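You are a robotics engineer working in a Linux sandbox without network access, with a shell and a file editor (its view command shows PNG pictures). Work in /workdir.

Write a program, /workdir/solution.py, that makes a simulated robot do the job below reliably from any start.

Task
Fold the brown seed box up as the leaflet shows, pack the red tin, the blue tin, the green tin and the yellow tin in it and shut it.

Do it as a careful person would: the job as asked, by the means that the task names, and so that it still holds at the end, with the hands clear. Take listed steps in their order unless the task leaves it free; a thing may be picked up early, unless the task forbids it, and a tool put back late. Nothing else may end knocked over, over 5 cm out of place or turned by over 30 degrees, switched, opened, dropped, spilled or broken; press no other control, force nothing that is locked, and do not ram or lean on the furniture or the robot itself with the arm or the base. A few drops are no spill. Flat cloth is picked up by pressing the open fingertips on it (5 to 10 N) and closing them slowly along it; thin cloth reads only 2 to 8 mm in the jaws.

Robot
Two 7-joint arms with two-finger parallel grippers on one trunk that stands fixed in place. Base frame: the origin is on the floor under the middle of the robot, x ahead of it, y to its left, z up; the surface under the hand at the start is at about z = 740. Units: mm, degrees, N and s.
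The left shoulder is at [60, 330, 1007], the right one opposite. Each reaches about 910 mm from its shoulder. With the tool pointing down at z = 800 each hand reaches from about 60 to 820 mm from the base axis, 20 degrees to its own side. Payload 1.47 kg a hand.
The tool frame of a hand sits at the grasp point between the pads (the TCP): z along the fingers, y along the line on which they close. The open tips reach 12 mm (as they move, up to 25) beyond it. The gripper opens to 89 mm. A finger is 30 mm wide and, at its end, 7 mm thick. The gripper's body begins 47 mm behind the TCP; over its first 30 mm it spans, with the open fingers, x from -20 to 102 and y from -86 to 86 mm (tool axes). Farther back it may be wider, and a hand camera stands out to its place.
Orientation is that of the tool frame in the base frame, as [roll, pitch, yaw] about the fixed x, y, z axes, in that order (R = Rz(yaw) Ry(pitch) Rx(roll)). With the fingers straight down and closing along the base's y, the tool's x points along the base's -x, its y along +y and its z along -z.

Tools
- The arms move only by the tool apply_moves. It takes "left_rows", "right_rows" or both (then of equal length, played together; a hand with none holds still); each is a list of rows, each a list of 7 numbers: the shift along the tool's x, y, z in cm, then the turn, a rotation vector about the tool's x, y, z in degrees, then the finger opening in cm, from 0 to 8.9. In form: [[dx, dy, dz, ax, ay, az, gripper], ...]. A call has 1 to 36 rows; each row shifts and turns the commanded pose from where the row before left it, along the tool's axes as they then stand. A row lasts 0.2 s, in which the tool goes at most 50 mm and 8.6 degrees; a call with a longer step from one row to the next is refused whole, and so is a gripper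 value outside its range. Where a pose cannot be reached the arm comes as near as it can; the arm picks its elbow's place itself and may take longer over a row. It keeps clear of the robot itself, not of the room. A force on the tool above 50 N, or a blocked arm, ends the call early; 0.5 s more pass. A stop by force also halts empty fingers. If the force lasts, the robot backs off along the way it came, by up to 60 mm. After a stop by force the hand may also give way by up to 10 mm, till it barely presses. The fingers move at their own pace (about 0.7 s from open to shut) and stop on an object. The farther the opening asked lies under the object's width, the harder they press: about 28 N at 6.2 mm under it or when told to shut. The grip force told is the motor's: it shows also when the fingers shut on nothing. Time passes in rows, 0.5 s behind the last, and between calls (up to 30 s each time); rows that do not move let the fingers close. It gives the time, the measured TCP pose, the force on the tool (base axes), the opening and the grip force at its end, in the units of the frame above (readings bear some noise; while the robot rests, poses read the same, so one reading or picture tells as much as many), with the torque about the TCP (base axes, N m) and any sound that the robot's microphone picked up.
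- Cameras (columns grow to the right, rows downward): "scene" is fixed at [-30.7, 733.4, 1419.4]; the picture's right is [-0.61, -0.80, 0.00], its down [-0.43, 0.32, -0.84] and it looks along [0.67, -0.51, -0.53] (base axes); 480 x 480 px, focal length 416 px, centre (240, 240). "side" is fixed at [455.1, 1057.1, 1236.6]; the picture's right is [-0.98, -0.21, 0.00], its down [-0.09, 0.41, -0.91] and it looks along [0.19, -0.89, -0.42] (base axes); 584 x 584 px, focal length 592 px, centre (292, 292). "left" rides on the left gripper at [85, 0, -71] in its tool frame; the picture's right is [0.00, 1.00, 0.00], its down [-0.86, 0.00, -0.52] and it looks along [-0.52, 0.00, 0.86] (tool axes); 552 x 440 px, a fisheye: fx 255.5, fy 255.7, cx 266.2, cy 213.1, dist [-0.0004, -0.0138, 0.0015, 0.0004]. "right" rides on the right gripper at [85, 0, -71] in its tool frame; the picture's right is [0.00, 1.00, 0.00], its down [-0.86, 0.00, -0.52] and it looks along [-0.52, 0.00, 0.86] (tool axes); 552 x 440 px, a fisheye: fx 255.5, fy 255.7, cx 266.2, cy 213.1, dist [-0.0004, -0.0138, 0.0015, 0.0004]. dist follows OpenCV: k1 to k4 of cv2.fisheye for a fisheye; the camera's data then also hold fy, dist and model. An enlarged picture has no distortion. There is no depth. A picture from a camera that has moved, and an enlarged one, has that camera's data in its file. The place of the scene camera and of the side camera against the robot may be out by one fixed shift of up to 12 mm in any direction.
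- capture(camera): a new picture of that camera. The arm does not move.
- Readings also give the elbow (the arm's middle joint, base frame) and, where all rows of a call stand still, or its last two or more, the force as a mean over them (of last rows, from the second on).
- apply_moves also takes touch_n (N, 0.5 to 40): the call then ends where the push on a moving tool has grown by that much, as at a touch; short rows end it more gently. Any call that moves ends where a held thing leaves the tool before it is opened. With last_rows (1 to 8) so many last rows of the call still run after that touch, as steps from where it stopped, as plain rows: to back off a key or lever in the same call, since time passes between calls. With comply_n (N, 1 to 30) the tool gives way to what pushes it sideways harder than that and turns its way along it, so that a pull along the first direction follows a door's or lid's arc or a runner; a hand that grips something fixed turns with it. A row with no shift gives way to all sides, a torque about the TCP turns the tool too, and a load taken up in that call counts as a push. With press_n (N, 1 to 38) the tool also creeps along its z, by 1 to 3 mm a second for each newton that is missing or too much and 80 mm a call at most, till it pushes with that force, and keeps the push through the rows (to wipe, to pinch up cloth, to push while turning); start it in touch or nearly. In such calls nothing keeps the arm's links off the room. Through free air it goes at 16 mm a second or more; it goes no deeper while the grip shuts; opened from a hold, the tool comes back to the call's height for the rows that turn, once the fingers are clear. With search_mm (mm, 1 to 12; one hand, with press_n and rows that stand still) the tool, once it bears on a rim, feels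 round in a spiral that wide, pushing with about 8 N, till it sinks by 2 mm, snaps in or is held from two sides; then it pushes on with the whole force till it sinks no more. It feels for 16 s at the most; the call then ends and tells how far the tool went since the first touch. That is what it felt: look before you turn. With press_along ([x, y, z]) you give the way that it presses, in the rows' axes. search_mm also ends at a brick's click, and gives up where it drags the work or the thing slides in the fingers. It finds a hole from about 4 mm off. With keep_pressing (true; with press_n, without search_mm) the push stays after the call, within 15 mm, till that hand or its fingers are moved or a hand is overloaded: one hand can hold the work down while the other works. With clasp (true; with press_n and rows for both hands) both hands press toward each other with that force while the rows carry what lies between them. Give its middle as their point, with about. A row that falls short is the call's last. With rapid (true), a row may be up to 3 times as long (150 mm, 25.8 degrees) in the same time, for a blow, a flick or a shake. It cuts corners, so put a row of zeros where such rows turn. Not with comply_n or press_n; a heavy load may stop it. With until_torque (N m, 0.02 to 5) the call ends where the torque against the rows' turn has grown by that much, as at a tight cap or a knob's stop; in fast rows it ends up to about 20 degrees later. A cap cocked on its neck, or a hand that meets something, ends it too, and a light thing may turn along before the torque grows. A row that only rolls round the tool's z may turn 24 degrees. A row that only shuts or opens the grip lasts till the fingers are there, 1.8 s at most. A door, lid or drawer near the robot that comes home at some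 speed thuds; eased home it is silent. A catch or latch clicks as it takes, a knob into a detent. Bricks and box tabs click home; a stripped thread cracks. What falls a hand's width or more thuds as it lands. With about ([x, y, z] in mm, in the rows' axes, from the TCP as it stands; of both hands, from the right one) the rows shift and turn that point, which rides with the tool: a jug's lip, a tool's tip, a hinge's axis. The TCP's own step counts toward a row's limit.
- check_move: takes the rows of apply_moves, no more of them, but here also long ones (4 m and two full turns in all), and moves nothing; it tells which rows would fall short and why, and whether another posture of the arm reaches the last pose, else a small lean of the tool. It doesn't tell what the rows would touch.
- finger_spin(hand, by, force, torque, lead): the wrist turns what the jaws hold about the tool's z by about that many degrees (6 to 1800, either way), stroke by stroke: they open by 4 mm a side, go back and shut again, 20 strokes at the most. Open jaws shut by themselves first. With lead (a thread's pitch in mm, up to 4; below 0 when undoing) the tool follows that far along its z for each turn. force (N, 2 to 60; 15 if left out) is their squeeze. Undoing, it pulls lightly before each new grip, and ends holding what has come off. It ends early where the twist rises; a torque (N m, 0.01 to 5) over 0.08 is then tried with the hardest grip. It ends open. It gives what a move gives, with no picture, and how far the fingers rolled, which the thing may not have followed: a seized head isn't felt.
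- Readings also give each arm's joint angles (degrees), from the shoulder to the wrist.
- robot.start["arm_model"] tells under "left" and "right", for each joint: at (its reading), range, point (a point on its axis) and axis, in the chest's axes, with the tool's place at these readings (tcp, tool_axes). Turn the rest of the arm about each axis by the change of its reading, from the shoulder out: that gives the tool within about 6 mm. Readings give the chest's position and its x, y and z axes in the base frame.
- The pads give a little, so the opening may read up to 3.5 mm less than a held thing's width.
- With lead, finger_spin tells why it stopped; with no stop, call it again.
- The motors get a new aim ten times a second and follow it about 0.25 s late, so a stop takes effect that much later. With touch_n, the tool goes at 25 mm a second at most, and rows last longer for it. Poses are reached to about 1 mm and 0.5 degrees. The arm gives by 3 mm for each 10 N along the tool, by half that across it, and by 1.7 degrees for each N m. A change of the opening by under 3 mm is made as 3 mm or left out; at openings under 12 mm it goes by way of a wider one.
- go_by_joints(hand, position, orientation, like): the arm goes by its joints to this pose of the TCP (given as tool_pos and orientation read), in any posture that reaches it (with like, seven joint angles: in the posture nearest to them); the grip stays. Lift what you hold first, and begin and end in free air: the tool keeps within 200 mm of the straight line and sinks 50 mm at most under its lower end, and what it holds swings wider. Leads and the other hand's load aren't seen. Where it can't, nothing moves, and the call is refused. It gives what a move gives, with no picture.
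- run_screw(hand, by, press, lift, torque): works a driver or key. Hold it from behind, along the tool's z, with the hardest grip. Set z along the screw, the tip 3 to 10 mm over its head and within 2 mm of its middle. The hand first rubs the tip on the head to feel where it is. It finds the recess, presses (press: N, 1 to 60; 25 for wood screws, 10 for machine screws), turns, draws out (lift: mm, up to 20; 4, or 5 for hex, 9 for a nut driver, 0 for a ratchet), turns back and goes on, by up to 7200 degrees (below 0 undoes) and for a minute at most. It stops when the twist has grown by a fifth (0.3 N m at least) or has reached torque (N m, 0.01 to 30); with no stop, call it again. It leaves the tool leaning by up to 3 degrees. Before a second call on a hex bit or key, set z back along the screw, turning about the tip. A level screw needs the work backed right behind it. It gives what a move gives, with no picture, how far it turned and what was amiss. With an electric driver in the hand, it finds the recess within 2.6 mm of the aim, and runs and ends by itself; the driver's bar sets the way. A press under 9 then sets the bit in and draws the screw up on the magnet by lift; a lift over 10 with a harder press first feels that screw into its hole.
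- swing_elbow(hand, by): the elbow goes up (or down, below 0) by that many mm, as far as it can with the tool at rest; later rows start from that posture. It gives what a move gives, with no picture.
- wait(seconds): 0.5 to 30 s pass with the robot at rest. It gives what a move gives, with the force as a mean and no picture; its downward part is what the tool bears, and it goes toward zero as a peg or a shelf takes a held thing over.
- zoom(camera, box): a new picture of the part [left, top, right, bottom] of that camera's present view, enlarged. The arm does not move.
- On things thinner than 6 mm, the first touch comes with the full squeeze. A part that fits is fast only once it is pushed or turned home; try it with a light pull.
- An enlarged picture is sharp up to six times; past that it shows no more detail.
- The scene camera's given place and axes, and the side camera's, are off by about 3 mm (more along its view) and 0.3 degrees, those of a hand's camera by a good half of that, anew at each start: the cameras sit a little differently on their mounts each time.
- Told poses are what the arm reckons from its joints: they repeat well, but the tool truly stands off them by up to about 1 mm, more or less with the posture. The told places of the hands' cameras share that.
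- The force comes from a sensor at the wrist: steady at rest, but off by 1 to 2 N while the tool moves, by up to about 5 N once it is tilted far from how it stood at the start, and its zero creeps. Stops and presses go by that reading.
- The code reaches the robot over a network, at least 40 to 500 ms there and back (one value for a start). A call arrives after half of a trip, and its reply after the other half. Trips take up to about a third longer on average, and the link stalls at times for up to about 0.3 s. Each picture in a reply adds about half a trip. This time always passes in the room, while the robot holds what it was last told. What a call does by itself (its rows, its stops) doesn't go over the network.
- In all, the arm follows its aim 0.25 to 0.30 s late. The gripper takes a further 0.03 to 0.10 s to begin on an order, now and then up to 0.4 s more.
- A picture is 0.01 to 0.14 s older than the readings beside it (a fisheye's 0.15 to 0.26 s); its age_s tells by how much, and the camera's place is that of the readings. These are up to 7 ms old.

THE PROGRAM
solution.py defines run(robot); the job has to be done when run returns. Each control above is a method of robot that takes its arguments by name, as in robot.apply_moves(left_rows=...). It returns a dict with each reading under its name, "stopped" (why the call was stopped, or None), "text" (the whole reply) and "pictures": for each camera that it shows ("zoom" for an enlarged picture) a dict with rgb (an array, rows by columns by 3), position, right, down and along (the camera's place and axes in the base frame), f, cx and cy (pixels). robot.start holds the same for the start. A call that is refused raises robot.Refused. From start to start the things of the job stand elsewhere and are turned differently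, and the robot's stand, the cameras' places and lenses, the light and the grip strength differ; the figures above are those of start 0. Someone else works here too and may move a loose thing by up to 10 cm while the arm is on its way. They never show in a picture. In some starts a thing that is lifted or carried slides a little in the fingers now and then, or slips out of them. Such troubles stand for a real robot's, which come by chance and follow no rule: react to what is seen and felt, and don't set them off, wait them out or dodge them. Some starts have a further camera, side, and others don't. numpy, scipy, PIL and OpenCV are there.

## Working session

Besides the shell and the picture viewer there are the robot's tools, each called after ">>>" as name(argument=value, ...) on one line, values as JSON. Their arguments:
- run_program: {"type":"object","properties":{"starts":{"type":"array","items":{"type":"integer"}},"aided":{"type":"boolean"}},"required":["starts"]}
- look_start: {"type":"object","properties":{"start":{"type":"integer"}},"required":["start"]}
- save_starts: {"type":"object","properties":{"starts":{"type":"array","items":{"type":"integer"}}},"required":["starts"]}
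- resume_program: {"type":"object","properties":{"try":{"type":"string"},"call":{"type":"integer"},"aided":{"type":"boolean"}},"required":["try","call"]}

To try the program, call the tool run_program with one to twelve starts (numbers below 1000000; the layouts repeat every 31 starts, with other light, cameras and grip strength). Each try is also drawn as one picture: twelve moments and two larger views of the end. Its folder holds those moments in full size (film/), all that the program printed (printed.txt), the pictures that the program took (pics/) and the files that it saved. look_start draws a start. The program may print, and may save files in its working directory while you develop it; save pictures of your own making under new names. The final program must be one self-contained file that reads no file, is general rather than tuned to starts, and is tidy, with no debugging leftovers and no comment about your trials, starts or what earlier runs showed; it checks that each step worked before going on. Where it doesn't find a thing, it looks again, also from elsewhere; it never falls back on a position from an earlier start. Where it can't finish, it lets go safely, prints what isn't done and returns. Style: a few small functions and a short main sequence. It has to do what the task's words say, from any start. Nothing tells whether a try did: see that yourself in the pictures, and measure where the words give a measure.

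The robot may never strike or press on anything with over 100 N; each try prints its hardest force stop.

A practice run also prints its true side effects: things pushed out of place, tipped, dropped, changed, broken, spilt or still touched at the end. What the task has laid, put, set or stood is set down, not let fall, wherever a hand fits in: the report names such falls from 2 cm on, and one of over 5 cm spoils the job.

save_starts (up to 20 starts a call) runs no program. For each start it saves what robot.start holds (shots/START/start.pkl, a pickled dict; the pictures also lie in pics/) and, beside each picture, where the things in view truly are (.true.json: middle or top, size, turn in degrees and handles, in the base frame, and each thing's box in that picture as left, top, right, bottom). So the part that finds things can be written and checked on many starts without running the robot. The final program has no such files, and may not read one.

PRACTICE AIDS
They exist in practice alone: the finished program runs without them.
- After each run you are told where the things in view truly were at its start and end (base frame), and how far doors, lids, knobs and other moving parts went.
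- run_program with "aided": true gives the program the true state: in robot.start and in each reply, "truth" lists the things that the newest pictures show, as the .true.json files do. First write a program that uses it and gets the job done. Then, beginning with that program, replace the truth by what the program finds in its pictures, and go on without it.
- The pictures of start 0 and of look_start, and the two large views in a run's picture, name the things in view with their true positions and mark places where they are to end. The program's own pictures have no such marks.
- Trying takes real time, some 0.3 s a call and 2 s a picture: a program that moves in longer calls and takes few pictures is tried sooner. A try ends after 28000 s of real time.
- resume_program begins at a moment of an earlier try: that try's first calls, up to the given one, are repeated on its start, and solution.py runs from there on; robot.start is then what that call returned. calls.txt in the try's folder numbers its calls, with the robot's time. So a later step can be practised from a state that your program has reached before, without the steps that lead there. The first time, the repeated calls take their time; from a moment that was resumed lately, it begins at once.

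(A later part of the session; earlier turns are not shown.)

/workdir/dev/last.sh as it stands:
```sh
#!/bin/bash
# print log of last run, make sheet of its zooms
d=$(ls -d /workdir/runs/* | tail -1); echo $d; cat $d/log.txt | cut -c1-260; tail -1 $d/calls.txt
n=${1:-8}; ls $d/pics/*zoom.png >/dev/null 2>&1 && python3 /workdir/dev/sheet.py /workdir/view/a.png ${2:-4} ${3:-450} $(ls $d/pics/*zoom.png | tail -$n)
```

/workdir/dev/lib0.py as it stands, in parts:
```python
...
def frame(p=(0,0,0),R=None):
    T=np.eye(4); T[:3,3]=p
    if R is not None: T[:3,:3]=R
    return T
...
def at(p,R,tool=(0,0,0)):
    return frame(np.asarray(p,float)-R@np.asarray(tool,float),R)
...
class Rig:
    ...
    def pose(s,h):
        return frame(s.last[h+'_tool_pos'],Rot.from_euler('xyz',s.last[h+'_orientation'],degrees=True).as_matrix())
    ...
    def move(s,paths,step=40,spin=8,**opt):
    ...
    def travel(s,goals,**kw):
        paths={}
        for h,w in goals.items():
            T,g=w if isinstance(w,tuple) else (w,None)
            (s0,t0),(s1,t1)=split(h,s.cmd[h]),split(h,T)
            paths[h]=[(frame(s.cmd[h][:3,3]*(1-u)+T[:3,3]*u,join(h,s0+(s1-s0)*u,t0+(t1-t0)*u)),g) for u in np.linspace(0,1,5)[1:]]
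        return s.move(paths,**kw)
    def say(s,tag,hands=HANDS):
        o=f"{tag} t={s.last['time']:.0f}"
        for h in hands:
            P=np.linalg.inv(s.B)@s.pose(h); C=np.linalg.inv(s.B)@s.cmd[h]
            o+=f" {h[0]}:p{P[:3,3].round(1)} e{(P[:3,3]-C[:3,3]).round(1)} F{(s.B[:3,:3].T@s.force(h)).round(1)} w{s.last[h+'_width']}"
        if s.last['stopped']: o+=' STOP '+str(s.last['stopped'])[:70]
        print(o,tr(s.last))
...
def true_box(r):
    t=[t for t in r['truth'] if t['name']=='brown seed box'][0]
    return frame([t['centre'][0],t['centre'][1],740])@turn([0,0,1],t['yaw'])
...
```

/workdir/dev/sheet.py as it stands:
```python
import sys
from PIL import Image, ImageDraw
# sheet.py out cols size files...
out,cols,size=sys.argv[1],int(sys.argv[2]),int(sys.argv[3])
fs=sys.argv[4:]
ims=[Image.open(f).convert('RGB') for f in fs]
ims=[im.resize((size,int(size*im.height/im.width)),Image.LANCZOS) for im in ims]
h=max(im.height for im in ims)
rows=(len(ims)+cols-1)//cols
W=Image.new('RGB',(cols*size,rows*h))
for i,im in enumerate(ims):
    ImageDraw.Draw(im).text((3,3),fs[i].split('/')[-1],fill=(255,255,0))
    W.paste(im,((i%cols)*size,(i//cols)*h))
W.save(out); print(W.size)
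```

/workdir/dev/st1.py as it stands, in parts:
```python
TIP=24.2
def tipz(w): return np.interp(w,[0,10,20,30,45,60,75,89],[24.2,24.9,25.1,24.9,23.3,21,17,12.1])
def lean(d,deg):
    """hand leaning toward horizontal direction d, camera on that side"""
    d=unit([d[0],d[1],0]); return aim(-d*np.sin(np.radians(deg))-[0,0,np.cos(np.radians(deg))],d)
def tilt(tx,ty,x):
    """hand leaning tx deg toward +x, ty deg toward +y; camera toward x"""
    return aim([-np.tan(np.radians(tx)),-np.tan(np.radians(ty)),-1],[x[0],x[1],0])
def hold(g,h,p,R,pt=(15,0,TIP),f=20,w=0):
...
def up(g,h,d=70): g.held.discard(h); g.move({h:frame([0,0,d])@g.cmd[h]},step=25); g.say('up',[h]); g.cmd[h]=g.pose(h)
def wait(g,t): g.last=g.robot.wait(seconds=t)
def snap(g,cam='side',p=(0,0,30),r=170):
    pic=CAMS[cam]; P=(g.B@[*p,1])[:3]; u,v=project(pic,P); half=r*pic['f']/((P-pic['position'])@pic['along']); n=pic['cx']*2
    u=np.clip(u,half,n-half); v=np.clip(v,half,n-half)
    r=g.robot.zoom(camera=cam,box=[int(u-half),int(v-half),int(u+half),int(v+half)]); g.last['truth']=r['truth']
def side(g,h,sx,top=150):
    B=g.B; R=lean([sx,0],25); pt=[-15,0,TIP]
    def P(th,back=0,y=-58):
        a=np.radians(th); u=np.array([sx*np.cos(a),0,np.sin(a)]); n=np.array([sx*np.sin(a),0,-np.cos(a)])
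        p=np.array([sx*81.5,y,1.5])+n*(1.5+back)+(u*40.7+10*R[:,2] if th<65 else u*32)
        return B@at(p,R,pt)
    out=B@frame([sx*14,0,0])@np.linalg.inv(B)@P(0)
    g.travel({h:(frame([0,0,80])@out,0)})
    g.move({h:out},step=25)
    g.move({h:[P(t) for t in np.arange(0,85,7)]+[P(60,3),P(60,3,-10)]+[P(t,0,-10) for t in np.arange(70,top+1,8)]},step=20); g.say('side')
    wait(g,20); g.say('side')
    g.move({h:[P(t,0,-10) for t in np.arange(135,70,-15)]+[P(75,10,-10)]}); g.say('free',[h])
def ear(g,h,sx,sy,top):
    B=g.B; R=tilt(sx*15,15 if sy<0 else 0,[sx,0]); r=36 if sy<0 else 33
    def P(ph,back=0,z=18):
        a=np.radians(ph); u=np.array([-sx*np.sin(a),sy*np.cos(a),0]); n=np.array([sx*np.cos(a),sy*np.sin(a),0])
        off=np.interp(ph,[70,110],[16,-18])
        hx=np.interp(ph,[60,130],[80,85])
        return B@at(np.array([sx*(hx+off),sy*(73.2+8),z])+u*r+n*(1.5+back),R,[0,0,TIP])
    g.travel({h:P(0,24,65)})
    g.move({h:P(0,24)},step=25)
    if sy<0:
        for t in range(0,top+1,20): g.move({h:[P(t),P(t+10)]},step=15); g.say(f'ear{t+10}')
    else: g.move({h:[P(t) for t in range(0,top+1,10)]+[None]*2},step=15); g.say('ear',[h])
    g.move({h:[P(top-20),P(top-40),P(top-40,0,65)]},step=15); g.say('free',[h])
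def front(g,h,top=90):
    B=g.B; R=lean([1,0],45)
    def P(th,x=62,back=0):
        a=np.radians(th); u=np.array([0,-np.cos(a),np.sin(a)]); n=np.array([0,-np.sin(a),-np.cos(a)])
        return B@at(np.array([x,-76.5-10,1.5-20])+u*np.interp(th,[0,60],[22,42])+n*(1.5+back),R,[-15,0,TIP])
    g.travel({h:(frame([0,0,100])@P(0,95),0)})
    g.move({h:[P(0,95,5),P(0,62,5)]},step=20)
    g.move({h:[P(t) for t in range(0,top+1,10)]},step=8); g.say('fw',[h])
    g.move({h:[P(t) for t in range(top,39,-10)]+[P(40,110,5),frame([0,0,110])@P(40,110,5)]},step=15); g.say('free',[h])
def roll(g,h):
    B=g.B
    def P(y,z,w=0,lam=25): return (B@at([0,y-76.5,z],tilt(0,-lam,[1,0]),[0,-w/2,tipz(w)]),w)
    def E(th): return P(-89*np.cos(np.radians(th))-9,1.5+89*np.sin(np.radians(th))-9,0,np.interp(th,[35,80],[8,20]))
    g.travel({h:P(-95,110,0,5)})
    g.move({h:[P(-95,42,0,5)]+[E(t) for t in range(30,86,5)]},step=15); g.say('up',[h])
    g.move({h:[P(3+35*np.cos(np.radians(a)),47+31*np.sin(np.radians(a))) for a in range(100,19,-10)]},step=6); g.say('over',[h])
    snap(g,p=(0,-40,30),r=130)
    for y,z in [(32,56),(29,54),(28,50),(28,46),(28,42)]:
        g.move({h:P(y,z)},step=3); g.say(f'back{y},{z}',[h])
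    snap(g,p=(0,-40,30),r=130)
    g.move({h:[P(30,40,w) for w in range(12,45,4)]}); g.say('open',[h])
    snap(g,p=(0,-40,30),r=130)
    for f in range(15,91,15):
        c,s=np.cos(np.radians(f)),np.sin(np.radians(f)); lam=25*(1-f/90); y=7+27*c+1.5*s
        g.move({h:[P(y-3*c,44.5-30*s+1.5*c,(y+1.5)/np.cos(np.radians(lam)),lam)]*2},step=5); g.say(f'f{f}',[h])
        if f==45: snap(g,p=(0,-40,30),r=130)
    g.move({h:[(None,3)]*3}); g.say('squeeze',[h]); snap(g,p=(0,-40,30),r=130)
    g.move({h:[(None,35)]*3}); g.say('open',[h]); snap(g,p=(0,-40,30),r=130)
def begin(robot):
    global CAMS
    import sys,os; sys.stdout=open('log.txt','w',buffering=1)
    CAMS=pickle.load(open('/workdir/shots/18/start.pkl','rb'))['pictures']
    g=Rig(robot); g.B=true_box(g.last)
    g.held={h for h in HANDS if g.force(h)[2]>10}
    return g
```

```bash
cd /workdir; dev/last.sh 6 3 400 | grep -v '^left\|^right\|^chest' | sed 's/[LR]BE=[-0-9]* *//g'
```

```text
/workdir/runs/024_start18
ear10 t=142 l:p[-21.3  22.8  30.8] e[0.1 0.  0. ] F[-2.2 -0.  16.5] w0.0 r:p[  97.6 -109.8   39.5] e[ 0.3  1.  -1.1] F[ 0.6  0.3 -0.5] w0.0 box[375, 181, 741],-91,0 RFE=12 LS=75 RS=84 LFE=79 
ear30 t=143 l:p[-21.2  22.8  30.8] e[0.2 0.  0. ] F[-2.1  0.1 16.5] w0.0 r:p[  84.8 -106.6   39.7] e[-0.6  0.4 -0.9] F[ 0.6 -0.5 -0.2] w0.0 box[375, 181, 741],-91,0 RFE=32 LS=75 RS=86 LFE=79 
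ear50 t=145 l:p[-21.2  22.8  30.8] e[0.2 0.  0. ] F[-2.1  0.2 16.5] w0.0 r:p[ 75.4 -99.8  39.5] e[-0.1 -0.4 -1.1] F[ 0. -2. -1.] w0.0 box[375, 181, 741],-91,0 RFE=54 LS=75 RS=88 LFE=79 
ear70 t=146 l:p[-21.2  22.8  30.8] e[0.2 0.  0. ] F[-1.8  0.3 16.3] w0.0 r:p[ 68.4 -89.2  39.7] e[-1.1 -0.4 -0.9] F[ 0.6 -3.   0.2] w0.0 box[376, 181, 741],-91,0 RFE=90 LS=75 RS=91 LFE=79 
ear90 t=147 l:p[-21.7  24.5  30.8] e[-0.3  1.7  0. ] F[-2.9  2.4 15.2] w0.0 r:p[ 51.1 -76.6  40. ] e[-0.1  0.  -0.6] F[-0.3 -1.2  0.7] w0.0 box[380, 181, 741],-89,0 RFE=107 LS=75 RS=92 LFE=79 
ear110 t=148 l:p[-21.6  24.4  30.8] e[-0.2  1.6  0. ] F[-2.8  2.6 15.2] w0.0 r:p[ 37.  -63.9  39.5] e[-0.3  0.4 -1.1] F[-0.5 -0.7 -0.5] w0.0 box[380, 181, 741],-89,0 RFE=118 LS=75 RS=90 LFE=79 
ear130 t=150 l:p[-21.6  24.4  30.8] e[-0.2  1.6  0. ] F[-2.7  2.5 15.1] w0.0 r:p[ 44.1 -52.8  40.3] e[-0.4  0.3 -0.3] F[-0.5 -0.5 -0.1] w0.0 box[380, 181, 741],-89,0 RFE=135 LS=75 RS=87 LFE=79 
ear150 t=151 l:p[-21.5  24.3  30.8] e[-0.1  1.5  0. ] F[-2.7  2.4 15.2] w0.0 r:p[ 54.  -44.   39.3] e[ 0.2  0.7 -1.3] F[-0.6 -0.1 -0.2] w0.0 box[380, 181, 741],-89,0 RFE=149 RS=77 LS=75 LFE=79 
free t=153 r:p[ 37.3 -63.4  86.5] e[ 0.   0.9 -1.1] F[-0.3 -0.1 -0.8] w0.0 box[380, 181, 741],-89,0 RFE=77 LS=75 RS=77 LFE=79 
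ear t=162 r:p[61.1 51.2 41.1] e[ 0.5  0.5 -0.3] F[-0.8  0.3 -0.1] w0.0 box[378, 181, 741],-90,0 RS=75 LS=75 LFE=79 RFE=77
free t=164 r:p[43.6 66.3 87.6] e[ 0.3  0.3 -0.8] F[ 0.   0.  -0.2] w0.0 box[378, 180, 741],-90,0 LS=75 RS=75 LFE=79 RFE=77
up t=165 r:p[ 44.   66.3 117.2] e[ 0.8  0.3 -1.2] F[-0.2  0.2 -0.3] w0.0 box[378, 180, 741],-90,0 LS=75 LFE=79 RS=75 RFE=77
fw t=173 r:p[ 88.2 -90.5  29.3] e[-1.5 -2.5 -0.7] F[ 1.2 -4.6 -1.8] w0.0 box[379, 181, 741],-90,0 RFE=90 LS=75 RS=75 FW=90 LFE=90
free t=177 r:p[ 137.3 -118.   114.5] e[-0.4 -0.3 -1.2] F[ 0.   0.1 -0.4] w0.0 box[379, 181, 741],-90,0 LS=75 LFE=79 RS=75 FW=44 RFE=77
up t=184 r:p[  -0.7 -101.3  104.2] e[-0.7  0.2  0.3] F[ 1.5 -2.   3.5] w0.0 box[379, 181, 741],-90,0 IW=3 WT=4 LS=75 FW=80 LFE=87 RFE=86 RS=75
over t=188 r:p[ -1.4 -51.4  80.4] e[-1.4 -0.6  0.9] F[ 0.5 -3.3  4.8] w0.0 box[379, 181, 741],-90,0 IW=12 WT=47 FW=99 LS=72 LFE=131 RFE=134 RS=74
back32,56 t=190 r:p[ -1.2 -52.3  80.3] e[-1.2  2.4  2.4] F[ 0.6 -0.   6.4] w0.0 box[379, 181, 741],-90,0 IW=12 WT=48 FW=98 LS=71 LFE=124 RFE=128 RS=73
back29,54 t=191 r:p[ -1.2 -54.3  79.5] e[-1.2  3.4  3.6] F[0.  0.6 8. ] w0.0 box[379, 181, 741],-90,0 IW=12 WT=51 FW=97 LS=71 LFE=124 RFE=122 RS=73
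back28,50 t=192 r:p[ -1.1 -53.9  77.8] e[-1.1  4.8  5.9] F[ 1.5  1.  11.2] w0.0 box[379, 181, 741],-90,0 IW=12 WT=54 FW=98 LS=73 LFE=126 RFE=125 RS=74
back28,46 t=193 r:p[ -1.1 -53.6  76.1] e[-1.1  5.1  8.2] F[ 3.4  1.  15.6] w0.0 box[379, 181, 741],-90,0 IW=12 WT=57 FW=97 LS=74 LFE=128 RFE=127 RS=75
back28,42 t=195 r:p[ -1.2 -53.3  74.8] e[-1.2  5.4 10.9] F[ 6.8 -1.1 22.2] w0.0 box[379, 181, 741],-90,0 IW=12 WT=59 FW=97 LS=76 LFE=130 RFE=129 RS=76
open t=198 r:p[ -2.2 -73.4  61. ] e[-2.2  2.9  9.1] F[ 4.9 -3.2 18.9] w45.9 box[379, 181, 741],-90,0 WT=63 IW=12 FW=97 LS=78 LFE=133 RFE=134 RS=78
f15 t=200 r:p[ -2.1 -67.1  65.3] e[-2.1  4.9 11.2] F[ 4.5 -1.1 20.1] w39.1 box[379, 181, 741],-90,0 WT=64 IW=12 FW=97 LS=78 LFE=134 RFE=134 RS=78
time: 201.5
79 201.5 s apply_moves
(1200, 400)
```

```bash
cd /workdir; python3 - <<'E'
s=open('dev/st1.py').read()
s=s.replace("""    if sy<0:
        for t in range(0,top+1,20): g.move({h:[P(t),P(t+10)]},step=15); g.say(f'ear{t+10}')
    else: g.move""","    g.move")
s=s.replace("off=np.interp(ph,[70,110],[16,-18])","off=np.interp(ph,[30,80],[16,-18])").replace("sy*(73.2+8)","sy*(73.2+(11 if sy<0 else 8))")
a=s.index("    g.move({h:[P(3+35*np.cos"); b=s.index("    snap(g,p=(0,-40,30),r=130)\n    g.move({h:[P(30,40,w)")
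s=s[:a]+"""    for y,z in [(-5,78),(8,75),(13,70),(17,63),(21,56),(24,49),(26,42),(26,36)]:
        g.move({h:P(y,z)},step=5); g.say(f'over{y},{z}',[h])
"""+s[b:].replace("P(30,40,w)","P(28,37,w)").replace("range(15,91,15)","range(30,91,15)")
open('dev/st1.py','w').write(s)
E
cat > dev/e1.py <<'E'
def run(robot):
    g=begin(robot)
    ear(g,'right',1,1,150)
    ear(g,'right',1,-1,120)
    up(g,'right',30); g.B=true_box(g.last)
    front(g,'right'); g.B=true_box(g.last)
    roll(g,'right')
E
cat dev/lib0.py dev/st1.py dev/e1.py > solution.py
```

```text
(no output)
```

>>> resume_program(try="023_start18", call=45, aided=true)

```text
start 18: the program crashed; ended at 188 s after 23 calls; force stops 0; side effects: swap box is still touched; swap box inner is still touched; picture: runs/025_start18/film.png
truly, at the start (base frame, mm): brown seed box middle [543.0, 171.0, 741.0], turned -94.0 degrees; tin middle [543.0, -95.0, 758.0], turned -81.0 degrees; brown seed box inside top [545.0, 171.0, 743.0], turned -94.0 degrees; tin middle [573.0, -174.0, 758.0], turned -72.0 degrees; tin middle [622.0, -66.0, 758.0], turned -63.0 degrees; tin middle [651.0, -144.0, 758.0], turned -54.0 degrees; tin board middle [597.0, -120.0, 745.0], turned -69.0 degrees; brown seed box wall top middle [420.0, 180.0, 741.0], turned to -0.0 degrees (shut 90.0, open 0.0); brown seed box front wall middle [445.0, 179.0, 741.0], turned to -0.0 degrees (shut 90.0, open 0.0); brown seed box inner wall middle [396.0, 182.0, 741.0], turned to 0.0 degrees (shut 90.0, open 0.0); brown seed box left front ear middle [451.0, 281.0, 741.0], turned to -0.0 degrees (shut 90.0, open 0.0); brown seed box right front ear middle [435.0, 76.0, 741.0], turned to -0.0 degrees (shut 90.0,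 open 0.0); brown seed box left side middle [551.0, 274.0, 741.0], turned to 0.0 degrees (shut 90.0, open 0.0); brown seed box right side middle [535.0, 68.0, 741.0], turned to 0.0 degrees (shut 90.0, open 0.0); brown seed box back wall middle [641.0, 163.0, 741.0], turned to -0.0 degrees (shut 90.0, open 0.0); brown seed box left back ear middle [648.0, 266.0, 741.0], turned to 0.0 degrees (shut 90.0, open 0.0)
truly, at the end (base frame, mm): brown seed box middle [377.0, 181.0, 741.0], turned -91.0 degrees; tin middle [543.0, -95.0, 758.0], turned -81.0 degrees; brown seed box inside top [378.0, 181.0, 743.0], turned -91.0 degrees; tin middle [573.0, -174.0, 758.0], turned -72.0 degrees; tin middle [622.0, -66.0, 758.0], turned -63.0 degrees; tin middle [651.0, -144.0, 758.0], turned -54.0 degrees; brown seed box inner wall middle [332.0, 182.0, 792.0], turned to 13.0 degrees (shut 90.0, open 0.0); brown seed box wall top middle [309.0, 182.0, 786.0], turned to 56.7 degrees (shut 90.0, open 0.0); brown seed box front wall middle [303.0, 183.0, 763.0], turned to 97.2 degrees (shut 90.0, open 0.0); brown seed box left back ear middle [454.0, 242.0, 768.0], turned to 84.0 degrees (shut 90.0, open 0.0); brown seed box left side middle [379.0, 268.0, 763.0], turned to 76.3 degrees (shut 90.0, open 0.0); brown seed box right front ear middle [318.0, 117.0, 768.0], turned to 126.8 degrees (shut 90.0, open 0.0); brown seed box left front ear middle [321.0, 247.0, 768.0], turned to 125.5 degrees (shut 90.0, open 0.0); brown seed box back wall middle [475.0, 179.0, 741.0], turned to -0.0 degrees (shut 90.0, open 0.0); brown seed box right back ear middle [455.0, 116.0, 768.0], turned to 75.9 degrees (shut 90.0, open 0.0); brown seed box right side middle [375.0, 94.0, 763.0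], turned to 75.9 degrees (shut 90.0, open 0.0)
truly, parts that move: brown seed box wall top turns from 90 (shut) to 0 (open) degrees: -0 at the start, -0 to 56.7 on the way, 56.7 at the end; brown seed box front wall turns from 90 (shut) to 0 (open) degrees: -0 at the start, -1.1 to 97.4 on the way, 97.2 at the end; brown seed box inner wall turns from 90 (shut) to 0 (open) degrees: 0 at the start, 0 to 13.1 on the way, 13 at the end; brown seed box left front ear turns from 90 (shut) to 0 (open) degrees: -0 at the start, -0 to 125.5 on the way, 125.5 at the end; brown seed box right front ear turns from 90 (shut) to 0 (open) degrees: -0 at the start, -0.6 to 130.3 on the way, 126.8 at the end; brown seed box left side turns from 90 (shut) to 0 (open) degrees: 0 at the start, 0 to 76.3 on the way, 76.3 at the end; brown seed box right side turns from 90 (shut) to 0 (open) degrees: 0 at the start, 0 to 87.8 on the way, 75.9 at the end; brown seed box back wall turns from 90 (shut) to 0 (open) degrees: -0 at the start, -0 to -0 on the way, -0 at the end
Traceback (most recent call last):
  File "solution.py", line 189, in run
    roll(g,'right')
    ~~~~^^^^^^^^^^^
  File "solution.py", line 166, in roll
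    g.move({h:P(y,z)},step=5); g.say(f'over{y},{z}',[h])
    ~~~~~~^^^^^^^^^^^^^^^^^^^
  File "solution.py", line 70, in move
    if d>15 or a>6: print(s.last['text']); raise RuntimeError(f'short {h} {d} {a}')
                                           ^^^^^^^^^^^^^^^^^^^^^^^^^^^^^^^^^^^^^^^^
RuntimeError: short right 17.008601089796336 1.967646861792755
```

```bash
cd /workdir; dev/last.sh 6 3 400 | grep -v '^left\|^right\|^chest' | sed 's/[L]BE=[-0-9]* *//g'
```

```text
/workdir/runs/025_start18
ear t=145 r:p[55.9 54.  40.3] e[ 0.4  0.6 -1.1] F[-0.6  0.8 -0.3] w0.0 box[375, 181, 741],-91,0 RBE=145 RS=76 LS=75 LFE=79
free t=147 r:p[40.8 71.2 87.2] e[ 0.5 -0.1 -1.2] F[-0.3 -0.  -0.2] w0.0 box[375, 180, 741],-91,0 RBE=76 LS=75 RS=75 LFE=79
ear t=155 r:p[ 40.6 -61.5  39.1] e[ 0.2 -0.1 -1.5] F[-0.8 -0.4 -0.3] w0.0 box[375, 180, 741],-91,0 RFE=130 FW=-1 LS=75 RS=88 RBE=76 LFE=79
free t=157 r:p[ 34.4 -85.3  86.1] e[ 0.1  0.6 -1.5] F[-0.2  0.3 -0.8] w0.0 box[375, 180, 741],-91,0 RFE=68 LS=75 FW=-1 RBE=76 RS=83 LFE=79
up t=158 r:p[ 34.2 -86.  116.5] e[-0.1 -0.2 -1.1] F[-0.2  0.2 -0.6] w0.0 box[375, 180, 741],-91,0 LS=75 RFE=68 RBE=76 RS=83 LFE=79 FW=-1
fw t=166 r:p[ 89.8 -90.8  29.4] e[ 0.1 -2.8 -0.6] F[ 2.1 -4.1 -2.1] w0.0 box[377, 181, 741],-91,0 RFE=89 LS=75 RS=74 FW=88 RBE=76 LFE=89
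free t=170 r:p[ 137.8 -118.   115.3] e[ 0.1 -0.3 -0.4] F[-0.   0.2 -0.5] w0.0 box[377, 181, 741],-91,0 LS=75 RBE=76 LFE=79 RS=74 FW=42 RFE=70
up t=178 r:p[  6.4 -98.6 102.3] e[ 6.4  2.9 -1.6] F[ 0.5 -1.5  0.5] w0.0 box[377, 181, 741],-91,0 IW=4 WT=4 LS=75 FW=85 RFE=88 LFE=88 RBE=76 RS=74
over-5,78 t=179 r:p[  6.4 -88.9  98.6] e[ 6.4  2.8 -1.3] F[ 0.  -1.7  2.4] w0.0 box[377, 181, 741],-91,0 IW=5 WT=6 LS=75 FW=91 RFE=92 LFE=91 RBE=76 RS=74
over8,75 t=180 r:p[  6.  -76.9  95.6] e[ 6.   1.8 -1.3] F[ 1.9 -3.1  3.1] w0.0 box[377, 181, 741],-91,0 IW=8 WT=11 LS=75 FW=95 RFE=107 LFE=109 RBE=76 RS=74
over13,70 t=182 r:p[  5.5 -71.   92.6] e[5.5 2.7 0.7] F[ 2.  -2.9  5.1] w0.0 box[377, 181, 741],-91,0 IW=12 WT=17 FW=96 LS=74 RFE=111 LFE=116 RBE=76 RS=74
over17,63 t=183 r:p[  4.6 -66.8  86.7] e[4.6 2.9 1.8] F[ 1.1 -2.   6.9] w0.0 box[377, 181, 741],-91,0 IW=12 WT=29 FW=96 LS=74 RFE=112 LFE=116 RBE=76 RS=73
over21,56 t=184 r:p[  4.5 -61.8  80.6] e[4.5 3.9 2.7] F[ 1.4 -1.8  8.4] w0.0 box[377, 181, 741],-91,0 IW=12 WT=44 FW=96 LS=73 RFE=115 LFE=116 RBE=76 RS=73
over24,49 t=185 r:p[  4.4 -59.6  77.2] e[4.4 3.1 6.3] F[ 4.8 -4.3 14.8] w0.0 box[377, 181, 741],-91,0 IW=13 WT=50 FW=97 LS=74 RFE=123 LFE=121 RBE=76 RS=74
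over26,42 t=187 r:p[  4.2 -58.8  75.7] e[ 4.2  1.9 11.8] F[ 9.8 -9.9 26.6] w0.0 box[377, 181, 741],-91,0 IW=13 WT=54 FW=97 LS=75 RFE=125 LFE=123 RBE=76 RS=75
time: 188.0
68 188.0 s apply_moves
```

```bash
cd /workdir
python3 - <<'E'
s=open('dev/st1.py').read()
a=s.index("def side("); b=s.index("def front(")
s=s[:a]+'''def side(g,h,sx,top=170):
    B=g.B; pt=[-15,0,TIP]
    def P(th,back=0,y=-58):
        R=lean([sx,0],np.interp(th,[110,160],[25,5]))
        a=np.radians(th); u=np.array([sx*np.cos(a),0,np.sin(a)]); n=np.array([sx*np.sin(a),0,-np.cos(a)])
        p=np.array([sx*81.5,y,1.5])+n*(1.5+back)+(u*40.7+10*R[:,2] if th<65 else u*32)
        return B@at(p,R,pt)
    out=B@frame([sx*14,0,0])@np.linalg.inv(B)@P(0)
    g.travel({h:(frame([0,0,80])@out,0)})
    g.move({h:out},step=25)
    g.move({h:[P(t) for t in np.arange(0,85,7)]+[P(60,3),P(60,3,-10)]+[P(t,0,-10) for t in np.arange(70,151,8)]},step=20); g.say('side',[h])
    for t in range(158,top+1,6): g.move({h:P(t,0,-10)}); g.say(f'side{t}',[h])
    wait(g,15); g.say('side',[h])
    g.move({h:[P(t,0,-10) for t in np.arange(150,70,-15)]+[P(75,10,-10)]}); g.say('free',[h])
def ear(g,h,sx,sy,top):
    B=g.B; R=tilt(sx*15,15 if sy<0 else 0,[sx,0]); r=36 if sy<0 else 33
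    def P(ph,back=0,z=18):
        a=np.radians(ph); u=np.array([-sx*np.sin(a),sy*np.cos(a),0]); n=np.array([sx*np.cos(a),sy*np.sin(a),0])
        off=np.interp(ph,[30,80],[16,-18]); oy=np.interp(ph,[-20,20],[-8,8])+(3 if sy<0 else 0)
        return B@at(np.array([sx*(80+off),sy*(73.2+oy),z])+u*r+n*(1.5+back),R,[0,0,TIP])
    g.travel({h:P(-50,12,65)})
    g.move({h:P(-50,12)},step=25)
    g.move({h:[P(t) for t in range(-50,top+1,10)]+[None]*2},step=15); g.say('ear',[h])
    g.move({h:[P(top-20),P(top-40),P(top-40,0,65)]},step=15); g.say('free',[h])
'''+s[b:]
s=s.replace("[(-5,78),(8,75),(13,70),(17,63),(21,56),(24,49),(26,42),(26,36)]","[(-5,78),(8,76),(17,71),(25,63),(30,54),(32,46),(32,38),(30,32)]").replace("P(28,37,w)","P(30,32,w)")
s=s.replace("g.move({h:[P(-95,42,0,5)]+[E(t)","g.move({h:[P(-85,42,0,0)]}); g.say('pre',[h]); g.cmd[h]=g.pose(h); g.move({h:[E(t)").replace("P(-95,110,0,5)","P(-85,110,0,0)").replace("[35,80],[8,20]","[35,80],[0,20]")
open('dev/st1.py','w').write(s)
E
cat > dev/e1.py <<'E'
def run(robot):
    g=begin(robot)
    side(g,'left',-1)
    ear(g,'left',-1,1,150)
    ear(g,'left',-1,-1,130)
    g.travel({'left':g.B@at([-60,40,80],lean([-.6,.8],22),[0,0,TIP])})
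    up(g,'right',62); g.travel({'right':g.B@at([135,-58,70],lean([1,0],25),[0,0,TIP])})
    hold(g,'left',[-20,25],lean([-.6,.8],25))
    side(g,'right',1)
    ear(g,'right',1,1,150)
    ear(g,'right',1,-1,130); snap(g)
    up(g,'right',30); g.B=true_box(g.last)
    front(g,'right'); g.B=true_box(g.last)
    roll(g,'right')
E
cat dev/lib0.py dev/st1.py dev/e1.py > solution.py; sed -n '16,20p' runs/023*/calls.txt
```

```text
16 32.8 s apply_moves
17 34.4 s apply_moves
18 35.9 s apply_moves
19 37.5 s apply_moves
20 39.2 s apply_moves
```

>>> resume_program(try="023_start18", call=18, aided=true)

```text
start 18: the program crashed; ended at 189 s after 58 calls; force stops 0; side effects: swap box is still touched; swap box inner is still touched; picture: runs/026_start18/film.png
truly, at the start (base frame, mm): brown seed box middle [543.0, 171.0, 741.0], turned -94.0 degrees; tin middle [543.0, -95.0, 758.0], turned -81.0 degrees; brown seed box inside top [545.0, 171.0, 743.0], turned -94.0 degrees; tin middle [573.0, -174.0, 758.0], turned -72.0 degrees; tin middle [622.0, -66.0, 758.0], turned -63.0 degrees; tin middle [651.0, -144.0, 758.0], turned -54.0 degrees; tin board middle [597.0, -120.0, 745.0], turned -69.0 degrees; brown seed box wall top middle [420.0, 180.0, 741.0], turned to -0.0 degrees (shut 90.0, open 0.0); brown seed box front wall middle [445.0, 179.0, 741.0], turned to -0.0 degrees (shut 90.0, open 0.0); brown seed box inner wall middle [396.0, 182.0, 741.0], turned to 0.0 degrees (shut 90.0, open 0.0); brown seed box left front ear middle [451.0, 281.0, 741.0], turned to -0.0 degrees (shut 90.0, open 0.0); brown seed box right front ear middle [435.0, 76.0, 741.0], turned to -0.0 degrees (shut 90.0, open 0.0); brown seed box left side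 middle [551.0, 274.0, 741.0], turned to 0.0 degrees (shut 90.0, open 0.0); brown seed box right side middle [535.0, 68.0, 741.0], turned to 0.0 degrees (shut 90.0, open 0.0); brown seed box back wall middle [641.0, 163.0, 741.0], turned to -0.0 degrees (shut 90.0, open 0.0); brown seed box left back ear middle [648.0, 266.0, 741.0], turned to 0.0 degrees (shut 90.0, open 0.0)
truly, at the end (base frame, mm): brown seed box middle [377.0, 178.0, 741.0], turned -94.0 degrees; tin middle [543.0, -95.0, 758.0], turned -81.0 degrees; brown seed box inside top [378.0, 178.0, 743.0], turned -94.0 degrees; tin middle [573.0, -174.0, 758.0], turned -72.0 degrees; tin middle [622.0, -66.0, 758.0], turned -63.0 degrees; tin middle [651.0, -144.0, 758.0], turned -54.0 degrees; brown seed box inner wall middle [328.0, 182.0, 786.0], turned to 53.1 degrees (shut 90.0, open 0.0); brown seed box wall top middle [304.0, 183.0, 787.0], turned to 44.0 degrees (shut 90.0, open 0.0); brown seed box front wall middle [301.0, 184.0, 763.0], turned to 92.0 degrees (shut 90.0, open 0.0); brown seed box left side middle [383.0, 262.0, 763.0], turned to 82.3 degrees (shut 90.0, open 0.0); brown seed box left back ear middle [456.0, 232.0, 766.0], turned to 85.0 degrees (shut 90.0, open 0.0); brown seed box left front ear middle [314.0, 241.0, 766.0], turned to 102.9 degrees (shut 90.0, open 0.0); brown seed box right front ear middle [305.0, 125.0, 766.0], turned to 102.9 degrees (shut 90.0, open 0.0); brown seed box back wall middle [475.0, 171.0, 742.0], turned to 0.0 degrees (shut 90.0, open 0.0); brown seed box right back ear middle [450.0, 112.0, 766.0], turned to 78.4 degrees (shut 90.0, open 0.0); brown seed box right side middle [370.0, 94.0, 763.0], turned to 82.3 degrees (shut 90.0,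 open 0.0)
truly, parts that move: brown seed box wall top turns from 90 (shut) to 0 (open) degrees: -0 at the start, -0 to 54.5 on the way, 44 at the end; brown seed box front wall turns from 90 (shut) to 0 (open) degrees: -0 at the start, -1.3 to 92.6 on the way, 92 at the end; brown seed box inner wall turns from 90 (shut) to 0 (open) degrees: 0 at the start, 0 to 53.1 on the way, 53.1 at the end; brown seed box left front ear turns from 90 (shut) to 0 (open) degrees: -0 at the start, -74.1 to 132.8 on the way, 102.9 at the end; brown seed box right front ear turns from 90 (shut) to 0 (open) degrees: -0 at the start, -70.3 to 140.2 on the way, 102.9 at the end; brown seed box left side turns from 90 (shut) to 0 (open) degrees: 0 at the start, 0 to 159.2 on the way, 82.3 at the end; brown seed box right side turns from 90 (shut) to 0 (open) degrees: 0 at the start, 0 to 158 on the way, 82.3 at the end; brown seed box back wall turns from 90 (shut) to 0 (open) degrees: -0 at the start, -0 to -0 on the way, 0 at the end
Traceback (most recent call last):
  File "solution.py", line 197, in run
    roll(g,'right')
    ~~~~^^^^^^^^^^^
  File "solution.py", line 167, in roll
    g.move({h:P(y,z)},step=5); g.say(f'over{y},{z}',[h])
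    ~~~~~~^^^^^^^^^^^^^^^^^^^
  File "solution.py", line 70, in move
    if d>15 or a>6: print(s.last['text']); raise RuntimeError(f'short {h} {d} {a}')
                                           ^^^^^^^^^^^^^^^^^^^^^^^^^^^^^^^^^^^^^^^^
RuntimeError: short right 15.559226869309013 0.7354390324032549
```

```bash
cd /workdir; dev/last.sh 6 3 400 | grep -v '^left\|^right\|^chest\|^hold' | sed 's/ w0.0//; s/, 741]/]/'
```

```text
/workdir/runs/026_start18
side t=46 l:p[-76.7  -8.3  44. ] e[-3.6  1.7  3.6] F[-8.3 -1.5  8.4] box[375, 180],-90,0 LS=139 LFE=-8 LBE=-8
side158 t=47 l:p[-73.6  -8.3  42.9] e[-3.8  1.7  5.5] F[-11.   -3.7  15. ] box[375, 180],-90,0 LS=145 LFE=-21 LBE=-21
side164 t=48 l:p[-71.7  -8.1  40.9] e[-3.5  1.9  6.3] F[-10.8  -4.2  17.2] box[375, 180],-90,0 LS=149 LFE=-35 LBE=-35
side170 t=49 l:p[-69.1  -8.1  36.5] e[-1.8  1.9  5.2] F[-6.3 -4.1 14.3] box[375, 180],-90,0 LS=158 LFE=-69 LBE=-69
side t=65 l:p[-68.7  -7.5  36.2] e[-1.4  2.5  4.9] F[-4.2 -1.8 11.2] box[375, 179],-90,0 LS=159 LFE=-74 LBE=-74
free t=67 l:p[-126.1  -10.    45.4] e[-1.4  0.   0.4] F[ 0.2 -0.6 -0.3] box[376, 179],-90,0 LS=95 LFE=-42 LBE=-42
ear t=75 l:p[-51.5  53.3  41.2] e[-1.  -0.1 -0.2] F[ 0.6 -0.   0. ] box[374, 175],-94,0 LBE=162 LS=81 LFE=-42
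free t=77 l:p[-37.8  71.3  88.2] e[-1.1 -0.  -0.2] F[-0.  -0.4 -0.1] box[374, 175],-94,0 LBE=85 LS=80 LFE=-42
ear t=86 l:p[-40.2 -56.2  40.5] e[-0.7 -0.1 -0.1] F[ 0.6 -0.5  0.4] box[375, 176],-94,0 LFE=133 FW=-1 LS=91 LBE=85
free t=88 l:p[-33.1 -79.9  87.6] e[-1.  -0.3 -0. ] F[ 0.1 -0.3 -0.2] box[375, 176],-94,0 LFE=69 FW=-1 LS=90 LBE=85
up t=93 r:p[21.3 -2.4 80.5] e[  1.9  -2.4 -12. ] F[ 0.   0.  -0.3] box[374, 176, 742],-94,0 LBE=85 LS=90 LFE=69 FW=-1
side t=114 r:p[76.1 -8.3 44.6] e[2.9 1.7 4.2] F[ 5.6 -3.1  7.9] box[374, 177],-94,0 RS=138 LS=90 LBE=85 RFE=-5 RBE=-5 LFE=69 FW=-1
side158 t=115 r:p[73.  -8.2 43.6] e[3.2 1.8 6.2] F[ 8.5 -4.  11.5] box[374, 177],-94,0 RS=142 LS=90 LBE=85 RFE=-16 RBE=-16 LFE=69 FW=-1
side164 t=116 r:p[71.2 -8.4 42.2] e[3.  1.6 7.6] F[10.1 -4.6 14.8] box[374, 178],-94,0 RS=146 LS=90 LBE=85 RFE=-26 RBE=-26 LFE=69 FW=-1
side170 t=117 r:p[69.5 -8.3 40. ] e[2.2 1.7 8.7] F[ 9.8 -5.2 16.7] box[374, 178],-94,0 RS=151 LS=90 LBE=85 RFE=-42 RBE=-42 LFE=69 FW=-1
side t=133 r:p[67.8 -7.9 36.9] e[0.5 2.1 5.6] F[ 3.5 -1.7  9. ] box[375, 178],-94,0 RS=158 LS=90 LBE=85 RFE=-70 RBE=-70 LFE=69 FW=-1
free t=135 r:p[125.5 -10.   45.2] e[0.8 0.  0.2] F[-0.3  0.3 -0.3] box[375, 178],-94,0 RS=94 LS=90 LBE=85 RFE=-40 RBE=-40 LFE=69 FW=-1
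ear t=144 r:p[51.3 53.5 41.3] e[ 0.8  0.1 -0.1] F[-0.7  0.4  0.4] box[375, 178],-94,0 RBE=150 LS=90 LBE=85 RS=84 LFE=69 FW=-1
free t=146 r:p[37.4 71.2 88.6] e[ 0.7 -0.1  0.2] F[-0.3  0.1 -0.2] box[375, 178],-94,0 LS=90 LBE=85 RBE=78 RS=83 LFE=69 FW=-1
ear t=155 r:p[ 39.8 -56.3  40.9] e[ 0.3 -0.1  0.3] F[-0.8 -0.6  0.2] box[375, 177],-94,0 RFE=140 LS=90 LBE=85 RS=92 FW=-1 RBE=78 LFE=69
free t=157 r:p[ 33.2 -79.5  87.5] e[ 1.2  0.2 -0.1] F[-0.3  0.1 -0.9] box[375, 177],-94,0 LS=90 LBE=85 RFE=74 FW=-1 RBE=78 LFE=69 RS=89
up t=158 r:p[ 32.7 -79.5 117.5] e[ 0.7  0.1 -0.1] F[-0.3 -0.  -0.8] box[375, 177],-94,0 LS=90 LBE=85 RFE=74 RBE=78 LFE=69 RS=89 FW=-1
fw t=166 r:p[ 89.9 -90.9  28.8] e[ 0.1 -2.9 -1.2] F[ 1.7 -4.3 -2.2] box[377, 178],-94,0 RFE=89 LS=78 LBE=85 RS=81 FW=89 LFE=89 RBE=78
free t=171 r:p[ 137.8 -117.9  115. ] e[ 0.  -0.1 -0.7] F[ 0.   0.  -0.5] box[377, 178],-94,0 LS=78 LBE=85 RBE=78 LFE=74 RS=81 FW=43 RFE=77
pre t=174 r:p[   0.8 -160.4   65. ] e[ 0.8  1.1 -1.2] F[-0.2 -0.5  0. ] box[377, 178],-94,0 LS=78 LBE=85 FW=42 RBE=78 RFE=77 LFE=74 RS=81
up t=178 r:p[  -0.2 -102.4  104.5] e[-0.2 -0.8  0.6] F[ 0.4 -1.3  0.5] box[377, 178],-94,0 IW=3 WT=4 LS=78 LBE=85 FW=81 RFE=88 LFE=87 RBE=78 RS=81
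over-5,78 t=179 r:p[ -0.7 -91.8 102.6] e[-0.7 -0.   2.7] F[ 0.1 -1.4  4.2] box[377, 178],-94,0 IW=4 WT=5 LS=78 LBE=85 FW=88 LFE=89 RFE=89 RBE=78 RS=81
over8,76 t=181 r:p[ -0.7 -80.5  99.4] e[-0.7 -1.8  1.5] F[ 1.  -2.7  3.6] box[377, 178],-94,0 IW=9 WT=11 LS=78 LBE=85 FW=91 LFE=92 RFE=92 RBE=78 RS=81
over17,71 t=182 r:p[ -0.6 -71.1  94.8] e[-0.6 -1.4  1.9] F[ 0.7 -3.   4.7] box[377, 178],-94,0 IW=13 WT=21 LS=78 LBE=85 FW=93 LFE=102 RFE=105 RBE=78 RS=81
over25,63 t=184 r:p[ -0.7 -62.7  87.6] e[-0.7 -1.   2.7] F[ 0.7 -2.1  5.2] box[377, 178],-94,0 IW=13 WT=38 LS=78 LBE=85 FW=93 LFE=102 RFE=105 RBE=78 RS=81
over30,54 t=185 r:p[ -0.6 -57.4  79.9] e[-0.6 -0.7  4. ] F[ 1.  -2.   6.7] box[377, 178],-94,0 IW=13 WT=54 FW=92 LS=80 LBE=85 LFE=105 RFE=105 RBE=78 RS=81
over32,46 t=186 r:p[ -0.8 -56.2  74.6] e[-0.8 -1.5  6.7] F[ 4.7 -5.1 13.5] box[377, 178],-94,0 IW=32 WT=50 FW=92 LS=81 LBE=85 LFE=104 RFE=104 RBE=78 RS=81
over32,38 t=188 r:p[ -1.2 -56.2  71.1] e[-1.2 -1.5 11.2] F[ 6.9 -6.4 21.4] box[377, 178],-94,0 IW=45 WT=46 FW=92 LS=81 LBE=85 LFE=104 RFE=104 RBE=78 RS=81
time: 188.9
76 188.9 s apply_moves
(1200, 400)
```

```bash
cd /workdir; cat > dev/e1.py <<'E'
def run(robot):
    g=begin(robot); h='right'; B=g.B; g.held={'left'}
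    def P(y,z,w=0,lam=25): return (B@at([0,y-76.5,z],tilt(0,-lam,[1,0]),[0,-w/2,tipz(w)]),w)
    g.move({h:[P(24,68),P(8,80),None,None]},step=5); g.say('lift',[h]); g.cmd[h]=g.pose(h)
    for y,z in [(8,72),(14,66),(20,58),(24,50),(26,44),(26,38),(25,32)]:
        g.move({h:P(y,z)},step=5); g.say(f'over{y},{z}',[h])
    snap(g,p=(0,-40,30),r=130)
    g.move({h:[P(27,32,w) for w in range(12,41,4)]}); g.say('open',[h])
    snap(g,p=(0,-40,30),r=130)
    for f in range(30,91,15):
        c,s=np.cos(np.radians(f)),np.sin(np.radians(f)); lam=25*(1-f/90); y=7+25*c+1.5*s
        g.move({h:[P(y-2*c,44.5-30*s+1.5*c,(y+1.5)/np.cos(np.radians(lam)),lam)]*2},step=5); g.say(f'f{f}',[h])
        if f==60: snap(g,p=(0,-40,30),r=130)
    g.move({h:[(None,3)]*3}); g.say('squeeze',[h]); snap(g,p=(0,-40,30),r=130)
    g.move({h:[(None,35)]*3}); g.say('open',[h]); snap(g,p=(0,-40,30),r=130)
E
cat dev/lib0.py dev/st1.py dev/e1.py > solution.py
cat > dev/last.sh <<'E'
#!/bin/bash
# print log of last run, make sheet of its zooms
d=$(ls -d /workdir/runs/* | tail -1); echo $d; cat $d/log.txt | grep -v '^left_\|^right_\|^chest\|^hold\|joints allow' | sed 's/ w0.0//g; s/, 74[12]]/]/; s/  */ /g' | cut -c1-260; tail -1 $d/calls.txt
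n=${1:-8}; ls $d/pics/*zoom.png >/dev/null 2>&1 && python3 /workdir/dev/sheet.py /workdir/view/a.png ${2:-4} ${3:-450} $(ls $d/pics/*zoom.png | tail -$n)
E
```

```text
(no output)
```

>>> resume_program(try="026_start18", call=74, aided=true)

```text
start 18: the program crashed; ended at 215 s after 20 calls; force stops 0; side effects: swap box is still touched; swap box inner is still touched; picture: runs/027_start18/film.png
truly, at the start (base frame, mm): brown seed box middle [543.0, 171.0, 741.0], turned -94.0 degrees; tin middle [543.0, -95.0, 758.0], turned -81.0 degrees; brown seed box inside top [545.0, 171.0, 743.0], turned -94.0 degrees; tin middle [573.0, -174.0, 758.0], turned -72.0 degrees; tin middle [622.0, -66.0, 758.0], turned -63.0 degrees; tin middle [651.0, -144.0, 758.0], turned -54.0 degrees; tin board middle [597.0, -120.0, 745.0], turned -69.0 degrees; brown seed box wall top middle [420.0, 180.0, 741.0], turned to -0.0 degrees (shut 90.0, open 0.0); brown seed box front wall middle [445.0, 179.0, 741.0], turned to -0.0 degrees (shut 90.0, open 0.0); brown seed box inner wall middle [396.0, 182.0, 741.0], turned to 0.0 degrees (shut 90.0, open 0.0); brown seed box left front ear middle [451.0, 281.0, 741.0], turned to -0.0 degrees (shut 90.0, open 0.0); brown seed box right front ear middle [435.0, 76.0, 741.0], turned to -0.0 degrees (shut 90.0, open 0.0); brown seed box left side middle [551.0, 274.0, 741.0], turned to 0.0 degrees (shut 90.0, open 0.0); brown seed box right side middle [535.0, 68.0, 741.0], turned to 0.0 degrees (shut 90.0, open 0.0); brown seed box back wall middle [641.0, 163.0, 741.0], turned to -0.0 degrees (shut 90.0, open 0.0); brown seed box left back ear middle [648.0, 266.0, 741.0], turned to 0.0 degrees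 (shut 90.0, open 0.0)
truly, at the end (base frame, mm): brown seed box middle [376.0, 178.0, 741.0], turned -95.0 degrees; tin middle [543.0, -95.0, 758.0], turned -81.0 degrees; brown seed box inside top [377.0, 178.0, 743.0], turned -95.0 degrees; tin middle [573.0, -174.0, 758.0], turned -72.0 degrees; tin middle [622.0, -66.0, 758.0], turned -63.0 degrees; tin middle [651.0, -144.0, 758.0], turned -54.0 degrees; brown seed box wall top middle [295.0, 185.0, 785.0], turned to 79.8 degrees (shut 90.0, open 0.0); brown seed box inner wall middle [318.0, 183.0, 778.0], turned to 41.0 degrees (shut 90.0, open 0.0); brown seed box front wall middle [296.0, 185.0, 763.0], turned to 80.5 degrees (shut 90.0, open 0.0); brown seed box left side middle [383.0, 259.0, 763.0], turned to 90.3 degrees (shut 90.0, open 0.0); brown seed box left back ear middle [455.0, 228.0, 763.0], turned to 85.0 degrees (shut 90.0, open 0.0); brown seed box left front ear middle [307.0, 238.0, 763.0], turned to 89.0 degrees (shut 90.0, open 0.0); brown seed box right front ear middle [298.0, 130.0, 763.0], turned to 89.1 degrees (shut 90.0, open 0.0); brown seed box back wall middle [473.0, 170.0, 741.0], turned to 0.0 degrees (shut 90.0, open 0.0); brown seed box right back ear middle [448.0, 114.0, 763.0], turned to 78.3 degrees (shut 90.0, open 0.0); brown seed box right side middle [369.0, 97.0, 763.0], turned to 90.4 degrees (shut 90.0, open 0.0)
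truly, parts that move: brown seed box wall top turns from 90 (shut) to 0 (open) degrees: -0 at the start, -0 to 98.1 on the way, 79.8 at the end; brown seed box front wall turns from 90 (shut) to 0 (open) degrees: -0 at the start, -1.3 to 92.6 on the way, 80.5 at the end; brown seed box inner wall turns from 90 (shut) to 0 (open) degrees: 0 at the start, 0 to 58.5 on the way, 41 at the end; brown seed box left front ear turns from 90 (shut) to 0 (open) degrees: -0 at the start, -74.1 to 132.8 on the way, 89 at the end; brown seed box right front ear turns from 90 (shut) to 0 (open) degrees: -0 at the start, -70.3 to 140.2 on the way, 89.1 at the end; brown seed box left side turns from 90 (shut) to 0 (open) degrees: 0 at the start, 0 to 159.2 on the way, 90.3 at the end; brown seed box right side turns from 90 (shut) to 0 (open) degrees: 0 at the start, 0 to 158 on the way, 90.4 at the end; brown seed box back wall turns from 90 (shut) to 0 (open) degrees: -0 at the start, -0 to -0 on the way, 0 at the end
Traceback (most recent call last):
  File "solution.py", line 198, in run
    g.move({h:[(None,35)]*3}); g.say('open',[h]); snap(g,p=(0,-40,30),r=130)
    ~~~~~~^^^^^^^^^^^^^^^^^^^
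  File "solution.py", line 70, in move
    if d>15 or a>6: print(s.last['text']); raise RuntimeError(f'short {h} {d} {a}')
                                           ^^^^^^^^^^^^^^^^^^^^^^^^^^^^^^^^^^^^^^^^
RuntimeError: short right 22.14649589590663 1.1462613678771634
```

```bash
cd /workdir; dev/last.sh 6 3 400 | sed 's/[LR]BE=[-0-9]* *//g'
```

```text
/workdir/runs/027_start18
lift t=189 r:p[ -0. -78.4 96.3] e[-0. 0.3 -5.6] F[-0.1 -0.5 2.3] box[376, 178],-94,0 IW=17 WT=33 LS=81 FW=79 LFE=87 RFE=87 RS=81
over8,72 t=190 r:p[ 0.4 -78.2 94.1] e[0.4 0.6 0.2] F[ 0.9 -0.7 2. ] box[376, 178],-94,0 IW=17 WT=35 LS=81 FW=79 RFE=87 LFE=87 RS=81
over14,66 t=192 r:p[ -0.2 -72.9 88.2] e[-0.2 -0.2 0.3] F[-0.4 -0.7 3.4] box[376, 178],-94,0 IW=20 WT=41 LS=81 FW=81 LFE=88 RFE=88 RS=81
over20,58 t=193 r:p[ 0.5 -65.7 81.5] e[0.5 1. 1.6] F[ 0.4 -0.8 5.3] box[376, 177],-94,0 IW=24 WT=48 FW=85 LS=82 RFE=89 LFE=89 RS=81
over24,50 t=194 r:p[ 0.7 -61. 74.9] e[0.7 1.7 3. ] F[0.8 0.1 6.9] box[376, 177],-94,0 IW=28 WT=58 FW=88 LS=83 RFE=94 LFE=94 RS=83
over26,44 t=195 r:p[ 0.7 -58.8 68.9] e[0.7 1.9 3. ] F[1.7 0.2 7.2] box[376, 177],-94,0 IW=28 WT=70 FW=90 LS=86 RFE=96 LFE=96 RS=86
over26,38 t=196 r:p[ 0.4 -58.3 64.3] e[0.4 2.4 4.4] F[1.8 0.4 9.4] box[376, 177],-94,0 WT=83 IW=26 FW=90 LS=88 RFE=94 LFE=94 RS=88
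over25,32 t=198 r:p[ 0.5 -58.7 60.2] e[0.5 3. 6.3] F[ 3.2 1.3 13.2] box[376, 177],-94,0 WT=98 IW=26 FW=91 LS=90 RFE=92 LFE=90 RS=90
open t=202 r:p[ 0.3 -76.9 48. ] e[0.3 0.8 2.9] F[ 1. -0.4 6.1] w40.8 box[375, 177],-94,0 WT=92 IW=31 FW=87 RFE=89 LS=90 LFE=89 RS=90
f30 t=204 r:p[ 0.1 -74.8 52.8] e[ 0.1 -3.4 3. ] F[ 3. -6.9 8.7] w34.3 box[375, 177],-94,0 WT=96 IW=28 FW=91 LS=90 LFE=91 RFE=90 RS=90
f45 t=206 r:p[ -0.3 -76.1 51.3] e[-0.3 -4.9 5.6] F[ 5.9 -9.7 14.7] w31.3 box[375, 177],-94,0 WT=97 FW=91 IW=44 LS=90 LFE=90 RFE=90 RS=90
f60 t=207 r:p[ -0.5 -76.8 49.6] e[-0.5 -5.3 7.2] F[ 8.8 -11.4 18.2] w29.6 box[376, 178],-95,0 WT=97 FW=91 IW=58 LS=90 LFE=90 RFE=90 RS=90
f75 t=209 r:p[ -1.1 -75.5 50.6] e[-1.1 -3.3 10.3] F[ 7.8 -10.4 21.6] w29.9 box[376, 178],-95,0 WT=97 FW=91 IW=58 LS=90 LFE=90 RFE=90 RS=90
f90 t=210 r:p[ -1.4 -73.9 51.3] e[-1.4 -0.9 11.9] F[ 7. -7.3 22.9] w30.3 box[376, 178],-95,0 WT=97 FW=91 IW=58 LS=90 LFE=90 RFE=90 RS=90
squeeze t=212 r:p[ -1.6 -73.8 51.3] e[-1.6 -0.8 11.9] F[ 6.5 -7.2 22.7] w30.3 box[376, 178],-95,0 WT=97 FW=91 IW=58 LS=90 LFE=90 RFE=90 RS=90
time: 215.2
94 215.2 s apply_moves
(1200, 800)
```

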